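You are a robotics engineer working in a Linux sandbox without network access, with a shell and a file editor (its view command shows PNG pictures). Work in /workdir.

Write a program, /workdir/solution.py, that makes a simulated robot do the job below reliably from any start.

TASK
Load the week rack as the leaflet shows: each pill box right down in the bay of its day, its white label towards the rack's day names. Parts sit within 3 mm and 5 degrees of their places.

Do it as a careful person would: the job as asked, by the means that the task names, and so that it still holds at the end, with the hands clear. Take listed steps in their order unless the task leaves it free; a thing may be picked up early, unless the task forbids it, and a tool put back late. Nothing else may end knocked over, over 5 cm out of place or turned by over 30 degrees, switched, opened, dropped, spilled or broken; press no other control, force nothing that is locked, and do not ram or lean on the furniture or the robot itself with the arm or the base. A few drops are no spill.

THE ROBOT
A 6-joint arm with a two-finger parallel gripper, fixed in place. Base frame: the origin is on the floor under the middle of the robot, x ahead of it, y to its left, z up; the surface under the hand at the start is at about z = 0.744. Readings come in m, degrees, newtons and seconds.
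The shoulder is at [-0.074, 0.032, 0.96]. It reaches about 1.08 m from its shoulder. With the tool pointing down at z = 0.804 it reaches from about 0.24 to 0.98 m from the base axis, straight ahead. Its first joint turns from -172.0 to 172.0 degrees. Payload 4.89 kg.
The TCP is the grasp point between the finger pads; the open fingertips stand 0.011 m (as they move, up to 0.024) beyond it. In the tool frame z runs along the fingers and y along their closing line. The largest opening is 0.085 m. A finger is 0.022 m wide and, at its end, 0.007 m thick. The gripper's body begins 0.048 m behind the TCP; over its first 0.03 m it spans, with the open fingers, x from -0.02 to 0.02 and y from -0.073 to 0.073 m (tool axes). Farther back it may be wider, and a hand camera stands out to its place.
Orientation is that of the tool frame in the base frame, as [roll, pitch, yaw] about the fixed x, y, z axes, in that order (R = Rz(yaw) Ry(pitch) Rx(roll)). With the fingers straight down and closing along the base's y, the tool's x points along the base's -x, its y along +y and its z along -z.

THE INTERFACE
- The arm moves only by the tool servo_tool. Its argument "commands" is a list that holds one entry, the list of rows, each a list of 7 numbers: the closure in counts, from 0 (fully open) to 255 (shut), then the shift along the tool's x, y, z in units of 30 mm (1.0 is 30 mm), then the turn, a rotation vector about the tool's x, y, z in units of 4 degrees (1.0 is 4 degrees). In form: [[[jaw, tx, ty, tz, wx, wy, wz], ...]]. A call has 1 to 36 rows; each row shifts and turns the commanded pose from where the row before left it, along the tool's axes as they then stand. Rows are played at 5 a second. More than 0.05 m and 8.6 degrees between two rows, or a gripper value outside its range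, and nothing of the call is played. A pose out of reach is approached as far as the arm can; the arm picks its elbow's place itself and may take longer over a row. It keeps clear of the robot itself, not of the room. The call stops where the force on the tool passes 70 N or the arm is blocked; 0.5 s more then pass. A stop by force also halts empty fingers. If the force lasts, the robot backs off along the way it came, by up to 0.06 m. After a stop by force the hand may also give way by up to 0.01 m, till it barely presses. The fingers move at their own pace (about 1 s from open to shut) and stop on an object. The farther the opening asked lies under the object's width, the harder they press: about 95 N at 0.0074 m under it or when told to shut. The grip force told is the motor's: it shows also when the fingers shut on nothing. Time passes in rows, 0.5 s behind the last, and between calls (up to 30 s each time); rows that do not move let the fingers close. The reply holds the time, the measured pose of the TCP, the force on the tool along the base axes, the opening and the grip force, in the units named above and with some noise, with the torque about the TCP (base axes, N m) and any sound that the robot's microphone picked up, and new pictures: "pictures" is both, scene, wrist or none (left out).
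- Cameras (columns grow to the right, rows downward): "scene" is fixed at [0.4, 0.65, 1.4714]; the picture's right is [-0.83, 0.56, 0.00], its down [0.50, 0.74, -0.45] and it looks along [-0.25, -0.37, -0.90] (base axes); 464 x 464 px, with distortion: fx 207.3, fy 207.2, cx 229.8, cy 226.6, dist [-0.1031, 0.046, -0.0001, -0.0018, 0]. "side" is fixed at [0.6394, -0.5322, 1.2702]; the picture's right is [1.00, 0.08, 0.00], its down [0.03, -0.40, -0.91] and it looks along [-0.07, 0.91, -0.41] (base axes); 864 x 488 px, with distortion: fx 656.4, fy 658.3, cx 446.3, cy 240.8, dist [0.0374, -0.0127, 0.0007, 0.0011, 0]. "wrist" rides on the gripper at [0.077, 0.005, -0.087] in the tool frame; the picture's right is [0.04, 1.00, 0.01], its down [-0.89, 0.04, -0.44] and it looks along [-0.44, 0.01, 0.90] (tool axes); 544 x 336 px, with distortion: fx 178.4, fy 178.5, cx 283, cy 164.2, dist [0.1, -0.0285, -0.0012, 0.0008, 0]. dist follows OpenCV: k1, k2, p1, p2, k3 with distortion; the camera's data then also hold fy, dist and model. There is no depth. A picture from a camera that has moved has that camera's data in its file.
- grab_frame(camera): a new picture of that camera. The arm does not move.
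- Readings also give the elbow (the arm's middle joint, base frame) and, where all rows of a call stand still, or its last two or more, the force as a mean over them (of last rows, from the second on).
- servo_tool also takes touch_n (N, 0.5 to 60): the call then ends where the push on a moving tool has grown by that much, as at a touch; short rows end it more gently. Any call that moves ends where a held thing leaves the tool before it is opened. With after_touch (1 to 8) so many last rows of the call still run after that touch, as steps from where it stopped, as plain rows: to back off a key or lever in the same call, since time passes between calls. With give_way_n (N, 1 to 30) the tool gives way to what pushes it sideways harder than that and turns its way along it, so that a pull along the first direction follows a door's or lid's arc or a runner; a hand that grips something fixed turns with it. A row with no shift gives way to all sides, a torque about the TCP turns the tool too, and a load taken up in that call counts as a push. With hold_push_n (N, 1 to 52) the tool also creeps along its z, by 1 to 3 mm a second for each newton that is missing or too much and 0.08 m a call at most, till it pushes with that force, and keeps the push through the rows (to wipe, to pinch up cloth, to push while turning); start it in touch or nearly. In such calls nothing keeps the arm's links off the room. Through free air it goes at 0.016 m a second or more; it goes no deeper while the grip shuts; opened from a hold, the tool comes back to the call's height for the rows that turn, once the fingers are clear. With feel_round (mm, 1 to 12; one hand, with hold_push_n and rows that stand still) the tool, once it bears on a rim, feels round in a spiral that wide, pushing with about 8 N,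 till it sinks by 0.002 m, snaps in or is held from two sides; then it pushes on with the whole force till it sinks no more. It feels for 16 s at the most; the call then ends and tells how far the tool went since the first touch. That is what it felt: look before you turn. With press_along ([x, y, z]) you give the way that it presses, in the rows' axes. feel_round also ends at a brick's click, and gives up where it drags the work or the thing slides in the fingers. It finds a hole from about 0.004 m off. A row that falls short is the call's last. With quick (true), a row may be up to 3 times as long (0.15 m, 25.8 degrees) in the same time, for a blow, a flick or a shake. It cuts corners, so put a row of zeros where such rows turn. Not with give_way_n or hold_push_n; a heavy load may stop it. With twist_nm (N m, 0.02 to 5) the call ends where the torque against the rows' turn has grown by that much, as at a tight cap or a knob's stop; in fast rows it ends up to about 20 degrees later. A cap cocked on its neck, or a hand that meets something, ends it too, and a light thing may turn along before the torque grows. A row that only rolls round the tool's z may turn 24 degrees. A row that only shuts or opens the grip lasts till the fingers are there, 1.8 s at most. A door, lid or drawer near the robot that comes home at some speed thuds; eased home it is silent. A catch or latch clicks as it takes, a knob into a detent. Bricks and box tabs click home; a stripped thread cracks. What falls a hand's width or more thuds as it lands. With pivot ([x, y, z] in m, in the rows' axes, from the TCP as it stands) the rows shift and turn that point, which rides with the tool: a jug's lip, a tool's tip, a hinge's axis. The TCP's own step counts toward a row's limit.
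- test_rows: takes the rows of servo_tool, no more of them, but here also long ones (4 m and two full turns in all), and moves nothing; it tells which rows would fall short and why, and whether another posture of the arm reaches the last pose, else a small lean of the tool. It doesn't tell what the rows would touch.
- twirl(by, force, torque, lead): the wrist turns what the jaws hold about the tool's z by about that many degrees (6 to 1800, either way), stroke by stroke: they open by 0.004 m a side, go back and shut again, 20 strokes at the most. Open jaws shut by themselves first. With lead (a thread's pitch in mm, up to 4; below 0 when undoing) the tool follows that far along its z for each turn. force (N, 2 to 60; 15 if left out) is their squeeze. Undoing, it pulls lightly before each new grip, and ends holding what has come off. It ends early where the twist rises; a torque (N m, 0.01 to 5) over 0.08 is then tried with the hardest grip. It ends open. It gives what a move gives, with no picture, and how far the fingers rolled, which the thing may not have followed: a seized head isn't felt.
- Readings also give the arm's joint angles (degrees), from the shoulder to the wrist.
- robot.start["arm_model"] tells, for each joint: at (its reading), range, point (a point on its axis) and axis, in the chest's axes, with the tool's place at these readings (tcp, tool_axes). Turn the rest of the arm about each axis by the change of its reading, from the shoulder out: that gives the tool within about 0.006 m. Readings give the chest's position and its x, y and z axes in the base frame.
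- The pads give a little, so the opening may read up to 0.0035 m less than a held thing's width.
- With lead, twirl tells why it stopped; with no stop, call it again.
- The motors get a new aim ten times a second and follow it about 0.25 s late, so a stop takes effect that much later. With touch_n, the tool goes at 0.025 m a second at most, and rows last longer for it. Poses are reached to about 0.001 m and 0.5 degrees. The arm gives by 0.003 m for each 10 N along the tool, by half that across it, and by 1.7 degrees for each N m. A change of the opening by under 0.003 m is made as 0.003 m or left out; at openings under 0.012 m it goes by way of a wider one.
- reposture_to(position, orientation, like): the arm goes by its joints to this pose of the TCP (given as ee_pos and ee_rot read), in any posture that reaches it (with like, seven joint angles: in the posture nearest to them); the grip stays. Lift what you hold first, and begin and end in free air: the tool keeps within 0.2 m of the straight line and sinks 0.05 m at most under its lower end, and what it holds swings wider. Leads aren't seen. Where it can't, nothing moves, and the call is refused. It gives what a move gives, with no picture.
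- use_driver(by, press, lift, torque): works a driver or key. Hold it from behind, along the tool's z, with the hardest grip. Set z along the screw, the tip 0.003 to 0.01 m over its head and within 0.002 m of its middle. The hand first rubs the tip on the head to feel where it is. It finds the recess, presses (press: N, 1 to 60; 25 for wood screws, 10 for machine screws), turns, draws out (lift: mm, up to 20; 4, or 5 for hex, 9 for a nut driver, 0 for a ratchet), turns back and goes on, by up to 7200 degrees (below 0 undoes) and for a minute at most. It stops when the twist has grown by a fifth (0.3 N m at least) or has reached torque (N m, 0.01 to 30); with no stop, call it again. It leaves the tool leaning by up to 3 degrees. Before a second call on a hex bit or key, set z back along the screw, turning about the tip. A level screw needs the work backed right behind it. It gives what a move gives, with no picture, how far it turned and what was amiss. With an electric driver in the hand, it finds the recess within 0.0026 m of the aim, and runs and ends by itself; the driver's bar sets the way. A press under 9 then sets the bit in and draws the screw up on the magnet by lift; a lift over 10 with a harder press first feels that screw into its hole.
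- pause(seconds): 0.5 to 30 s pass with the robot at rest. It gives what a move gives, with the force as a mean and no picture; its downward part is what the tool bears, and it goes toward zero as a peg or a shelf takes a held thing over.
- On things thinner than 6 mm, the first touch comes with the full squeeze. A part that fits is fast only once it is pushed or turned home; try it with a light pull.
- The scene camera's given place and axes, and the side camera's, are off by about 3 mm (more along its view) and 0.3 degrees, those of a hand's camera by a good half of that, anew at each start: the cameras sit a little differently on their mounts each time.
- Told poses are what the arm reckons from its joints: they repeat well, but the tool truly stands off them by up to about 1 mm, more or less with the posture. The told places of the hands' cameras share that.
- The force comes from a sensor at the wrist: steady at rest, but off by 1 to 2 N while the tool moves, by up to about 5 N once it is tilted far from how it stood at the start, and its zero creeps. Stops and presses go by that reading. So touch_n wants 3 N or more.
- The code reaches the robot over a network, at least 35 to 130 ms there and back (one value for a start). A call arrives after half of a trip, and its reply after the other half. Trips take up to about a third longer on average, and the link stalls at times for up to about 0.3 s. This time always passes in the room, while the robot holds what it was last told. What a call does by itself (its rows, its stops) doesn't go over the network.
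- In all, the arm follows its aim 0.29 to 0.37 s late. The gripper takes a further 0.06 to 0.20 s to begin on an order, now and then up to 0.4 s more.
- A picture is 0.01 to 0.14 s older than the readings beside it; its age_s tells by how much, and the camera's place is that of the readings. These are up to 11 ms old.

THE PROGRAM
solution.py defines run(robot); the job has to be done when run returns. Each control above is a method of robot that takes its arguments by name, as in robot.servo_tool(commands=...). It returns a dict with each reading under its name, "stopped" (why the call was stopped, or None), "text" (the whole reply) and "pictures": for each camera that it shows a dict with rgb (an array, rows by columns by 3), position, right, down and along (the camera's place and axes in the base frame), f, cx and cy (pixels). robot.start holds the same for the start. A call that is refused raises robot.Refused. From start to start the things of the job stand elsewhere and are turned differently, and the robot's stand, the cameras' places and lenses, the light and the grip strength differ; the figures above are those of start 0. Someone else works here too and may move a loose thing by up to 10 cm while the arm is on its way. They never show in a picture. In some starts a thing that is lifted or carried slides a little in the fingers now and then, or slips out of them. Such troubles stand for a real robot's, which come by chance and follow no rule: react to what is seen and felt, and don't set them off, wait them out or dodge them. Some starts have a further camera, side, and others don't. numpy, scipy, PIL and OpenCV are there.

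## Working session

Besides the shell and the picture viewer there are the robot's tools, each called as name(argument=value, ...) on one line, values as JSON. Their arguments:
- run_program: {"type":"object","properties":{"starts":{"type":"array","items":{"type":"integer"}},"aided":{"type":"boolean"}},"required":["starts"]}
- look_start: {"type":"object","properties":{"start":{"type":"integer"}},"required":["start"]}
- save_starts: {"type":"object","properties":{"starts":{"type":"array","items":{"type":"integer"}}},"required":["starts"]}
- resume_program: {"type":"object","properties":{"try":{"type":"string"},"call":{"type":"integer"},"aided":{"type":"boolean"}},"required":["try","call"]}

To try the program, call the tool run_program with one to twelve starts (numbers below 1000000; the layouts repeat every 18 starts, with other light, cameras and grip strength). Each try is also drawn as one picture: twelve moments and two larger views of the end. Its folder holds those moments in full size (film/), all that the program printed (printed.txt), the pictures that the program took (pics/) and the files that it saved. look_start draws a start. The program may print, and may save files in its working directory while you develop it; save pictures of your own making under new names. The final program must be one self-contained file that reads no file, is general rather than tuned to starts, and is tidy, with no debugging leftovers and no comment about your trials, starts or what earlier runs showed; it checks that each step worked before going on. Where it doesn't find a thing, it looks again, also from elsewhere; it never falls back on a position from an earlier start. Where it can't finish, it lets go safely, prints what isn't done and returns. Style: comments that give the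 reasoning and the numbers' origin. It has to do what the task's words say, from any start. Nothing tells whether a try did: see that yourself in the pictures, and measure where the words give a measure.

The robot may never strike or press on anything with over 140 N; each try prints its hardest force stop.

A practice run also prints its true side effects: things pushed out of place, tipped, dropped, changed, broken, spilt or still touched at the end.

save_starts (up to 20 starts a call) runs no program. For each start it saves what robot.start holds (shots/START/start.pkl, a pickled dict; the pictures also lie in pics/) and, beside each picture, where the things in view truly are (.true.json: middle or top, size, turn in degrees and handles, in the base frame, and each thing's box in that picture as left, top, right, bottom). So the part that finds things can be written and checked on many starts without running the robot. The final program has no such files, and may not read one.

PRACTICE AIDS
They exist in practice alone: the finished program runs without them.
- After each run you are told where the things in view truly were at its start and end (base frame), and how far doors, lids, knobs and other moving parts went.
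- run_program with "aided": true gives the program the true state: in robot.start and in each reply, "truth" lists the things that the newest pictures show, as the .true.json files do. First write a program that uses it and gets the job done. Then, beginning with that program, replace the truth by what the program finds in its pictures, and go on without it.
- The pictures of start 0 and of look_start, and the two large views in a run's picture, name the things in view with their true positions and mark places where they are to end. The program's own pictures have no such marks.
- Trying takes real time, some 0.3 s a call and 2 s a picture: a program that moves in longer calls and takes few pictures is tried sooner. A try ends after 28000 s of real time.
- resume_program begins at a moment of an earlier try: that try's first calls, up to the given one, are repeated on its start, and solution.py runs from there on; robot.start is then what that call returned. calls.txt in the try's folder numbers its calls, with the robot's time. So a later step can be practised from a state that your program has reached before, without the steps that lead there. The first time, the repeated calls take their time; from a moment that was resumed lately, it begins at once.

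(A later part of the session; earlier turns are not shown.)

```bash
            if self.above(grip.tool).near(arm.tool, .025, 15):
                break
        arm.opening = grip.opening
        scene.travel(self.above(grip.tool))
        if not arm.play([grip.tool], step=.005, touch_n=self.TOUCH):
            if np.linalg.norm(arm.tool.at - grip.tool.at) > .004:
                raise Trouble("the fingers met something on their way down")
        arm.set_opening(grip.width - self.SQUEEZE)
        arm.held_width = arm.reading["finger_gap"]
        if abs(arm.held_width - grip.width) > .004 or not arm.grips():
            raise Trouble(f"the fingers closed to {arm.held_width:.4f} m, not on its {grip.width:.4f} m")
        arm.held = arm.tool.inverse() @ scene.boxes.pop(day)
        arm.held.at[1] = 0                  # the fingers centre it
        arm.go([arm.aim.moved(UP * .03)], step=.01, rest=0)
        return True

    def deliver(self, day):
        """Carries the held box over its target, sees how it sits in the fingers and where the
        target is now, and puts it down."""
        arm, scene = self.arm, self.scene
        target, in_bay = self.planner.choose_target(day)
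        for _ in range(5):
            view = scene.look(self.above(target @ arm.held.inverse()))
            if not scene.measure_held(view, day):
                raise Trouble("it does not show in the fingers as expected")
            if not in_bay:
                scene.table.update(view, scene.solids() + [self.grown(arm.tool @ arm.held)])
            elif not scene.check_rack(view):
                scene.find_rack_again()
            target, in_bay = self.planner.choose_target(day)
            if self.above(target @ arm.held.inverse()).near(arm.tool, .03, 20):
                break
        scene.travel(self.above(target @ arm.held.inverse()))
        if in_bay:
            self.insert(day)
        else:
            self.lower(target)
        self.let_go(day)
        view = scene.look()
        if not scene.refit(view, day):
            raise Trouble("it does not show where it was put")

    @staticmethod
    def grown(box):
        return Pose(box.at, box.axes, box.half + .005)

    def lower(self, target):
        """Lowers the held box onto a target pose until it bears."""
        tool = target @ self.arm.held.inverse()
        if self.arm.play([tool.moved(-UP * .008)], step=.005, touch_n=self.TOUCH):
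            raise Trouble("nothing bears it where it was to stand")

    def insert(self, day):
        """Lines the box up just over its bay's mouth and lowers it until it bears on the floor."""
        arm, scene = self.arm, self.scene

        def tool_at(height):
            return seat_of(scene.rack, day).moved(UP * height) @ arm.held.inverse()

        def proud():
            return arm.tool.at[2] - tool_at(0).at[2]

        for _ in range(3):
            if not arm.play([tool_at(BAY_DEPTH + .006)], step=.005, touch_n=self.TOUCH):
                arm.go([arm.aim.moved(UP * .006)])
            view = scene.look()
            if not scene.measure_held(view, day):
                raise Trouble("it does not show in the fingers as expected")
            if not scene.check_rack(view) or not tool_at(proud()).near(arm.tool, .012, 25):
                raise Trouble("the bay is no longer under it")
            arm.play([tool_at(max(proud(), BAY_DEPTH + .004)), tool_at(-.005)],
                     step=.005, touch_n=self.TOUCH)
            if proud() > .003:
                # It bears on the rim or rubs on a wall; the bay has about 1 mm of play a side.
                arm.play([], rest=5, hold_push_n=10., feel_round=3.)
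            if proud() < .003:
                return
        raise Trouble(f"it stays {proud():.4f} m proud of its seat")

    def let_go(self, day):
        arm = self.arm
        self.scene.boxes[day], arm.held = settled(arm.tool @ arm.held), None
        arm.set_opening(arm.held_width + LET_GO)
        arm.go([self.above(arm.aim)], step=.015)

    def recover(self, day):
        """After a trouble: empties the hand without dropping anything, and lifts it clear."""
        arm = self.arm
        if arm.held is None:
            arm.set_opening(min(arm.reading["finger_gap"] + LET_GO, WIDE_OPEN))
            arm.play([self.above(arm.aim)], step=.015)
            self.scene.forget(day)

    def load(self, day):
        scene = self.scene
        for _ in range(self.TRIES):
            try:
                if self.arm.held is None:
                    if day not in scene.boxes:
                        scene.search(day)
                    if scene.seated(day):
                        return
                    if not self.pick(day):
                        raise Trouble("no grip is clear")
                self.deliver(day)
            except Trouble as trouble:
                print(f"{DAYS[day]}'s box: {trouble}")
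                if isinstance(trouble, Dropped):
                    scene.forget(day, self.arm.tool.at)
                self.recover(day)

    def run(self):
        self.scene.due = lambda day: True
        self.scene.survey()
        for day in range(7):
            self.load(day)
        print([self.scene.seated(day) for day in range(7)])


def run(robot):
    Job(robot).run()
E
cat > src/90_dev.py <<'E'


# ---- development harness (not part of the final program)
import pickle as _pk, time as _tm, traceback as _tb, builtins as _bi
_run = run
_LOG = []
def _say(*a):
    with open('dev.txt', 'a') as f: _bi.print(f'[{len(_LOG)}]', *a, file=f)
def print(*a):
    _say('PRINT', *a); _bi.print(*a)
def _fmt(x):
    if isinstance(x, Found): return f'Found({_fmt(x.pose)} ov{x.overlap:.2f} ed{x.edges:.2f} lb{x.label:.2f})'
    if isinstance(x, Pose): return f"<{' '.join(f'{v*1000:.1f}' for v in x.at)}|{' '.join(f'{v:.1f}' for v in Rotation.from_matrix(x.axes).as_euler('xyz', True))}>"
    if isinstance(x, (tuple, list)): return '(' + ', '.join(map(_fmt, x)) + ')'
    if isinstance(x, np.ndarray): return np.array2string(x, precision=4, suppress_small=True)
    if isinstance(x, (float, np.floating)): return f'{x:.4f}'
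    return str(x) if isinstance(x, (int, str, bool, np.bool_, type(None))) else type(x).__name__
def _trace(owner, name, extra=None):
    f = getattr(owner, name) if owner else globals()[name]
    def g(*a, **k):
        r = f(*a, **k)
        _say(name, *[x for x in a if isinstance(x, int)], '->', _fmt(r), _fmt(extra(*a)) if extra else ''); return r
    if owner: setattr(owner, name, g)
    else: globals()[name] = g
_FITS = []
_fit_box = fit_box
def fit_box(*a):
    r = _fit_box(*a); _FITS.append(r); return r
def _best(*a):
    r = (len(_FITS), max(_FITS, key=Found.merit) if _FITS else None); _FITS.clear(); return r
_trace(Scene, 'refit', _best); _trace(Scene, 'spot', _best); _trace(Scene, 'inspect', lambda s, d, p: (_best()[0], s.boxes.get(d)))
_trace(Scene, 'measure_held', lambda s, *a: (_best(), s.arm.held))
_trace(None, 'fit_rack'); _trace(Planner, 'choose_grip'); _trace(Planner, 'choose_target'); _trace(Table, 'find_leaflet')
_trace(Job, 'insert', lambda s, d: seat_of(s.scene.rack, d).inverse() @ s.arm.tool @ s.arm.held)
_locate = locate_box
def locate_box(s, m, h, standing):
    r = _locate(s, m, h, standing)
    if not standing: _say('locate6', len(s), _fmt(r))
    return r
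class _Rec:
    def __init__(s, r): s.r = r; s.start = r.start; s.Refused = r.Refused
    def __getattr__(s, n):
        def f(**k):
            r = getattr(s.r, n)(**k); _LOG.append((n, k, r))
            if n != 'grab_frame' and (r['stopped'] or 'sound' in r['text'] or 'feel_round' in k):
                _say('STOP', {a: b for a, b in k.items() if a != 'commands'}, (r['stopped'] or '')[:70], r['ee_pos'], r['finger_gap'], r['finger_force'], [l for l in r['text'].split('\n') if 'sound' in l])
            return r
        return f
def run(robot):
    import warnings; warnings.filterwarnings('ignore', 'Gimbal')
    t = _tm.process_time()
    try: _run(_Rec(robot))
    except Exception:
        _say(_tb.format_exc()); raise
    finally:
        _say('cpu', round(_tm.process_time() - t))
        if not getattr(robot, 'replay', False) is True: _pk.dump((robot.start, _LOG), open('log.pkl', 'wb'))
E
python3 - <<'E'
s=open('src/20_vision.py').read()
s=s.replace('''        self.area = (colour * mask).sum()
''','''        self.area = 0.
        if mask is not None:
            self.area, self.middle = (colour * mask).sum(), np.argwhere(mask).mean(0)[::-1]
            self.ray = view.ray(self.middle)
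''')
s=s.replace('''def read_palette(''','''def names_agree(view, rack, solids):
    """Whether the rack's names that are in sight show their days' colours."""
    patches = np.array([name_patch(rack, day) for day in range(7)])
    shown = view.shows(patches, solids)
    seen = np.array([sample(view.classes[day], view.project(patches[day])) for day in range(7)])
    return shown.sum() > 30 and seen[shown].mean() > .4     # lettering takes up to a third


def read_palette(''')
open('src/20_vision.py','w').write(s)
s=open('src/10_head.py').read()
s=s.replace("import itertools\n","import functools\nimport itertools\n")
open('src/10_head.py','w').write(s)
E
./build.sh dev; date
```

```text
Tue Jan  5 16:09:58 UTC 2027
```

run_program(starts=[0,13], aided=true)

```text
start 0: the program ran to its end; ended at 271 s after 124 calls; force stops 0; side effects: none; picture: runs/007_start0/film.png
truly, at the start (base frame, m): week rack middle [0.584, 0.381, 0.76], turned -148.0 degrees; monday pill box middle [0.905, 0.137, 0.774], turned 123.0 degrees; tuesday pill box middle [0.43, 0.716, 0.779], turned -97.0 degrees; wednesday pill box middle [0.492, 0.612, 0.774], turned -49.0 degrees; thursday pill box middle [0.411, 0.62, 0.779], turned -178.0 degrees; friday pill box middle [0.816, 0.264, 0.779], turned 38.0 degrees; saturday pill box middle [0.331, 0.682, 0.779], turned 21.0 degrees; sunday pill box middle [0.704, 0.139, 0.779], turned -96.0 degrees
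truly, at the end (base frame, m): week rack middle [0.584, 0.381, 0.76], turned -148.0 degrees; monday pill box middle [0.67, 0.418, 0.783], turned -147.0 degrees; tuesday pill box middle [0.644, 0.401, 0.784], turned -148.0 degrees; wednesday pill box middle [0.618, 0.385, 0.783], turned -148.0 degrees; thursday pill box middle [0.591, 0.369, 0.783], turned -147.0 degrees; friday pill box middle [0.566, 0.352, 0.783], turned -147.0 degrees; saturday pill box middle [0.54, 0.336, 0.783], turned -148.0 degrees; sunday pill box middle [0.513, 0.319, 0.783], turned -147.0 degrees; chemist tray middle [0.733, 0.216, 0.751], turned -37.0 degrees; pill box tray middle [0.415, 0.698, 0.751], turned -39.0 degrees; pill rack leaflet middle [0.857, 0.565, 0.877], turned -48.0 degrees
[np.True_, np.True_, np.True_, np.True_, np.True_, np.True_, np.True_]

start 13: the program ran to its end; ended at 1186 s after 507 calls; force stops 0; side effects: the hand isn't clear of pr saturday; picture: runs/007_start13/film.png
truly, at the start (base frame, m): week rack middle [0.495, 0.675, 0.765], turned -107.0 degrees; monday pill box middle [0.799, 0.523, 0.784], turned -171.0 degrees; tuesday pill box middle [0.66, 0.494, 0.784], turned -80.0 degrees; wednesday pill box middle [0.417, 0.893, 0.778], turned 54.0 degrees; thursday pill box middle [0.206, 0.891, 0.784], turned 102.0 degrees; friday pill box middle [0.346, 0.818, 0.778], turned 57.0 degrees; saturday pill box middle [0.744, 0.572, 0.784], turned -161.0 degrees; sunday pill box middle [0.252, 0.995, 0.784], turned 177.0 degrees; pill box tray middle [0.244, 0.951, 0.756], turned -48.0 degrees
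truly, at the end (base frame, m): week rack middle [0.486, 0.353, 0.765], turned -150.0 degrees; monday pill box middle [0.572, 0.386, 0.791], turned -150.0 degrees; tuesday pill box middle [0.546, 0.371, 0.795], turned -150.0 degrees; wednesday pill box middle [0.37, 0.671, 0.778], turned 59.0 degrees; thursday pill box middle [0.492, 0.341, 0.787], turned -150.0 degrees; friday pill box middle [0.466, 0.325, 0.787], turned -150.0 degrees; saturday pill box middle [0.44, 0.31, 0.787], turned -150.0 degrees; sunday pill box middle [0.413, 0.296, 0.787], turned -151.0 degrees; chemist tray middle [0.709, 0.533, 0.756], turned -78.0 degrees
Tuesday's box: the rack is no longer to be seen
Tuesday's box: the rack is no longer to be seen
Tuesday's box: the rack is no longer to be seen
Tuesday's box: the rack is no longer to be seen
Tuesday's box: it does not show where it was put
Tuesday's box: it is nowhere to be seen
Tuesday's box: it is nowhere to be seen
Tuesday's box: it is nowhere to be seen
Tuesday's box: it is nowhere to be seen
Sunday's box: it stays 0.0046 m proud of its seat
[np.True_, False, np.False_, np.True_, np.True_, np.True_, np.True_]
```

```bash
cd /workdir; cat build.sh; wc -l src/*; cat src/10_head.py src/30_arm.py
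```

```text
#!/bin/bash
# ./build.sh [dev]
cd /workdir; cat src/[0-8]*.py > solution.py; cp solution.py sol.py
if [ "$1" = dev ]; then cat src/9*.py >> solution.py; fi
python3 -c "import solution"
  130 src/10_head.py
  599 src/20_vision.py
  173 src/30_arm.py
  549 src/40_job.py
   57 src/90_dev.py
 1508 total
"""Loads the week rack: seven pill boxes, Monday to Sunday, each into the bay of its day.

The wrist camera finds the rack by its row of coloured names. The rack then serves as a target
that gives the camera's mounting error, the table's height, the parts' size and the day colours
under the present light. Boxes are found by fitting a labelled cuboid to the pictures.

The bays leave no room for a finger between two boxes, so a box goes in held by its two narrow
ends. One that cannot be taken that way (too far out, hemmed in, fallen over) is first stood up
on a bare part of the table. Lengths are in metres and angles in radians.
"""
import functools
import itertools
from collections import namedtuple

import cv2
import numpy as np
from scipy.spatial.transform import Rotation

# The leaflet's steps take the days in this order. A box has the colour of its name on the rack.
DAYS = ("Monday", "Tuesday", "Wednesday", "Thursday", "Friday", "Saturday", "Sunday")
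RAINBOW = np.array([[.65, .23, .20], [.80, .47, .19], [.81, .71, .24], [.33, .56, .25],
                    [.24, .38, .62], [.43, .30, .56], [.76, .47, .59]], np.float32)
WOOD, TABLE, WHITE, DARK = 7, 8, 9, 10      # colour classes that follow those of the seven days

# The parts' design, measured in close pictures; one common scale factor is fitted at each run.
# Box axes: x across its thickness, y away from the labelled end, z up.
# Rack axes: x from Monday to Sunday, y away from the names. A seated box has the rack's axes.
BOX_HALF = np.array([.013, .025, .030])
BOX_ROUNDING = .002
LABEL_HALF_WIDTH = .0108
TOP_LABEL = (-.0224, -.0030)                # its span along y, on the top face
END_LABEL = (.004, .025)                    # its span along z, on the labelled end
RACK_HALF = np.array([.115, .0474, .016])
BAY_PITCH, BAY_Y, BAY_HALF, BAY_DEPTH = .031, .0132, (.0137, .0256), .0235
NAME_Y, NAME_HALF = -.0319, (.0139, .0129)
TRAY_FLOOR, TRAY_RIM = .005, .014           # heights over the table
ROUGH_TABLE_Z = .744                        # as told, to about 1 cm; only seeds the search

UP = np.array([0., 0., 1.])


class Trouble(Exception):
    """A step did not work out; the message says what was seen or felt."""


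# ---------------------------------------------------------------------------------- geometry

def unit(v):
    return v / np.maximum(np.linalg.norm(v, axis=-1, keepdims=True), 1e-12)


def turn(rotation_vector):
    return Rotation.from_rotvec(rotation_vector).as_matrix()


def turn_between(a, b):
    """The rotation vector that takes axes a to axes b, in the axes a."""
    return Rotation.from_matrix(a.T @ b).as_rotvec()


def heading(angle):
    return np.array([np.cos(angle), np.sin(angle), 0.])


def grid(*ranges):
    return np.array(list(itertools.product(*ranges)), float)


class Pose:
    """A place and three axes (columns); with half sizes it is also a solid cuboid."""

    def __init__(self, at, axes, half=None):
        self.at, self.axes, self.half = np.array(at, float), np.array(axes, float), half

    def __matmul__(self, inner):
        return Pose(self.outer(inner.at), self.axes @ inner.axes, inner.half)

    def inverse(self):
        return Pose(-self.at @ self.axes, self.axes.T)

    def outer(self, points):
        return np.asarray(points) @ self.axes.T + self.at

    def inner(self, points):
        return (points - self.at) @ self.axes

    def moved(self, shift, spin=(0., 0., 0.)):
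        return Pose(self.at + shift, turn(spin) @ self.axes, self.half)

    def near(self, other, distance, degrees):
        return (np.linalg.norm(self.at - other.at) < distance
                and np.linalg.norm(turn_between(self.axes, other.axes)) < np.radians(degrees))

    def extent(self, direction):
        """How far the cuboid reaches from its middle along a direction."""
        return np.abs(direction @ self.axes) @ self.half

    def distance(self, points):
        """Distance of points from the cuboid, below zero inside it."""
        beyond = np.abs(self.inner(points)) - self.half
        return np.linalg.norm(np.maximum(beyond, 0), axis=-1) + np.minimum(beyond.max(-1), 0)

    def hides(self, eye, points):
        """Whether the cuboid stands between an eye and each of the points."""
        start = self.inner(eye)
        way = self.inner(points) - start + 1e-12
        a, b = (-self.half - start) / way, (self.half - start) / way
        enters, leaves = np.minimum(a, b).max(-1), np.maximum(a, b).min(-1)
        return (enters < leaves) & (leaves > 0) & (enters < .985)


def block(low, high):
    low, high = np.array(low), np.array(high)
    return Pose((low + high) / 2, np.eye(3), np.abs(high - low) / 2)


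def robust_fit(misfit, spread, start, tolerance):
    """Gauss-Newton on misfits in pixels. Those well over the tolerance count little, and each
    parameter is drawn gently to zero, by its spread."""
    x = np.array(start, float)
    for _ in range(3):
        error = misfit(x)
        slope = np.column_stack([(misfit(x + step) - error) * 1e3
                                 for step in np.diag(spread) * 1e-3])
        weighted = slope.T / (tolerance ** 2 + error ** 2)
        x -= spread * np.linalg.solve(weighted @ slope + np.eye(len(x)),
                                      weighted @ error + x / spread)
    return x


# ---------------------------------------------------------------------------------- the hand

WIDE_OPEN = .085


def fingertip(opening):
    """How far the fingertips stand beyond the TCP: they swing on an arc, from the told 0.024 m
    when shut to 0.011 m when open."""
    return .024 - .057 * (1 - np.sqrt(1 - ((opening / 2 - .005) / .057) ** 2))


def hand_solids(opening):
    """The gripper as cuboids in the tool's axes: its told sizes, the rest judged from pictures."""
    inner, tip = opening / 2, fingertip(opening)
    solids = [block((-.02, -.073, -.078), (.02, .073, -.048)),         # body
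              block((-.06, -.05, -.19), (.05, .05, -.078)),            # motor and flange
              block((.05, -.025, -.13), (.115, .025, -.07))]           # camera
    for side in (-1, 1):
        solids += [block((-.011, side * inner, tip - .02), (.011, side * (inner + .008), tip)),
                   block((-.011, side * inner, tip - .038), (.011, side * (inner + .014), tip - .02)),
                   block((-.018, side * inner * .8, -.05), (.018, side * (inner + .03), tip - .038))]
    return solids


@functools.lru_cache(maxsize=None)
def hand_points(opening_mm):
    """Points over the gripper's surface, 4 mm apart on the fingers and wider on large parts."""
    points = []
    for solid in hand_solids(opening_mm / 1000):
        counts = np.clip(np.ceil(solid.half / .002) + 1, 2, 7).astype(int)
        cube = grid(*[np.linspace(-1, 1, count) for count in counts])
        points.append(solid.outer(cube[np.abs(cube).max(1) == 1] * solid.half))
    return np.vstack(points)


def corners(box):
    return box.outer(grid(*[(-1, 1)] * 3) * box.half)


def lean_of(tool):
    return np.arccos(np.clip(-tool.axes[2, 2], -1, 1))


class Dropped(Trouble):
    """The held box has left the fingers."""


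class Arm:
    """Moves the tool along checked paths and takes the wrist camera's pictures."""

    ROW_SHIFT, ROW_TURN = .030, np.radians(4)       # the units of a servo_tool row
    MOST_TURN = np.radians(8)                       # a row may turn 8.6 degrees
    MOST_STRETCH = .992                             # keeps the elbow 14 degrees from straight

    def __init__(self, robot):
        self.robot, self.reading = robot, robot.start
        model = robot.start["arm_model"]
        joints, axes = np.array(model["point"]), np.array(model["axis"])
        self.base = joints[0] + robot.start["chest position"]
        self.length = sum(np.linalg.norm(np.cross(joints[b] - joints[a], axes[1]))
                          for a, b in ((1, 3), (3, 4)))
        self.side_offset = (joints[5] - joints[0]) @ axes[1]
        self.wrist_offset = abs((joints[6] - joints[5]) @ axes[5])
        self.tool_length = (model["tcp"] - joints[5]) @ axes[6]
        self.most_roll = np.radians(model["range"][6][1] - 2)
        self.aim, self.opening = self.tool, WIDE_OPEN
        self.held = None                            # the held box's pose in the tool's axes
        self.held_width = 0.

    @property
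    def tool(self):
        angles = self.reading["ee_rot"]
        return Pose(self.reading["ee_pos"], Rotation.from_euler("xyz", angles, True).as_matrix())

    def outward(self, point):
        return unit((point - self.base) * [1, 1, 0])

    def wrist(self, place, pointing):
        """For a TCP place and tool direction: the tool's x when the last joint reads zero, the
        middles of the three wrist housings, and the share of its length the arm stretches to."""
        last = place - self.tool_length * pointing
        x, y, _ = last - self.base
        side = heading(np.arctan2(y, x) + np.arccos(min(self.side_offset / np.hypot(x, y), 1)))
        back = unit(np.cross(side, pointing))
        middle = last + self.wrist_offset * back
        first = middle - self.side_offset * side
        return back, np.array([last, middle, first]), np.linalg.norm(first - self.base) / self.length

    def posed(self, place, pointing, roll):
        """A tool pose by the last joint's angle; at zero the camera is on the robot's side."""
        x = turn(pointing * roll) @ self.wrist(place, pointing)[0]
        return Pose(place, np.column_stack([x, np.cross(pointing, x), pointing]))

    def roll(self, tool):
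        x, y, _ = self.wrist(tool.at, tool.axes[:, 2])[0] @ tool.axes
        return np.arctan2(-y, x)

    def overreach(self, tool):
        return (self.wrist(tool.at, tool.axes[:, 2])[2] - self.MOST_STRETCH) * self.length

    def bulk(self, tool):
        """Points over the hand and over what it holds."""
        points = hand_points(round(self.reading["finger_gap"] * 1000))
        return tool.outer(points if self.held is None else np.vstack([points, corners(self.held)]))

    def play(self, poses, step=.04, rest=1, **options):
        """Goes through the poses in straight lines; tells whether the last one was reached."""
        jaw = float(np.clip(255 * (1 - self.opening / WIDE_OPEN), 0, 255))
        rows, start = [], self.aim
        for end in poses:
            shift, spin = end.at - start.at, turn_between(start.axes, end.axes)
            count = int(max(np.linalg.norm(shift) / step, np.linalg.norm(spin) / self.MOST_TURN)) + 1
            for done in range(count):
                axes = start.axes @ turn(spin * done / count)
                rows.append([jaw, *shift @ axes / count / self.ROW_SHIFT,
                             *spin / count / self.ROW_TURN])
            start = end
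        rows = np.array(rows + [[jaw] + [0.] * 6] * rest)
        for part in np.array_split(rows, -(-len(rows) // 36)):         # 36 rows to a call
            self.reading = self.robot.servo_tool(commands=[part.tolist()], **options)
            if self.reading["stopped"]:
                break
        tool, stopped = self.tool, self.reading["stopped"]
        # Rows count from the robot's own commanded pose. That is reckoned along, and drawn half
        # way to the readings: the joints' play makes a full correction overshoot.
        self.aim = tool if stopped or not tool.near(start, .004, 2) else Pose(
            (start.at + tool.at) / 2, start.axes @ turn(turn_between(start.axes, tool.axes) / 2))
        if self.held is not None and not self.grips():
            self.held = None
            raise Dropped("it slipped out of the fingers")
        return not stopped

    def grips(self):
        """Fingers that have lost their box close to the opening asked and stop pressing."""
        return self.reading["finger_force"] > 3 and self.reading["finger_gap"] > self.held_width - .003

    def go(self, poses, **options):
        if not self.play(poses, **options):
            raise Trouble(f"the arm {self.reading['stopped']}")

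    def set_opening(self, opening):
        self.opening = opening
        self.play([], rest=3)

    def travel(self, target, floor, fence):
        """Goes up, across and down to the target, with all of the hand above the floor height
        and on the robot's side of the fence's solids. The last joint stays in its range."""
        def cleared(tool):
            tool = tool.moved(UP * max(floor - self.bulk(tool)[:, 2].min(), 0))
            for _ in range(30):
                gaps = [solid.distance(self.bulk(tool)).min() for solid in fence]
                if self.overreach(tool) < .002 and min(gaps, default=1) > .003:
                    break
                tool = tool.moved(-.005 * self.outward(tool.at))
            return tool

        start, end = cleared(self.aim), cleared(target)
        rolls = np.clip([self.roll(start), self.roll(end)], -self.most_roll, self.most_roll)
        tipping = np.linalg.norm(end.axes[:, 2] - start.axes[:, 2])
        count = int(max(np.linalg.norm(end.at - start.at) / .038,
                        (np.ptp(rolls) + tipping) / self.MOST_TURN * 1.2)) + 1
        across = [cleared(self.posed(start.at + t * (end.at - start.at),
                                     unit(start.axes[:, 2] * (1 - t) + end.axes[:, 2] * t),
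                                     rolls @ [1 - t, t]))
                  for t in np.arange(1, count) / count]
        self.go([start, *across, end, target])

    def picture(self):
        gripper = hand_solids(self.reading["finger_gap"])
        in_front = [self.tool @ solid for solid in gripper if solid.at[2] > -.07]
        return View(self.robot.grab_frame(camera="wrist")["pictures"]["wrist"], in_front)
```

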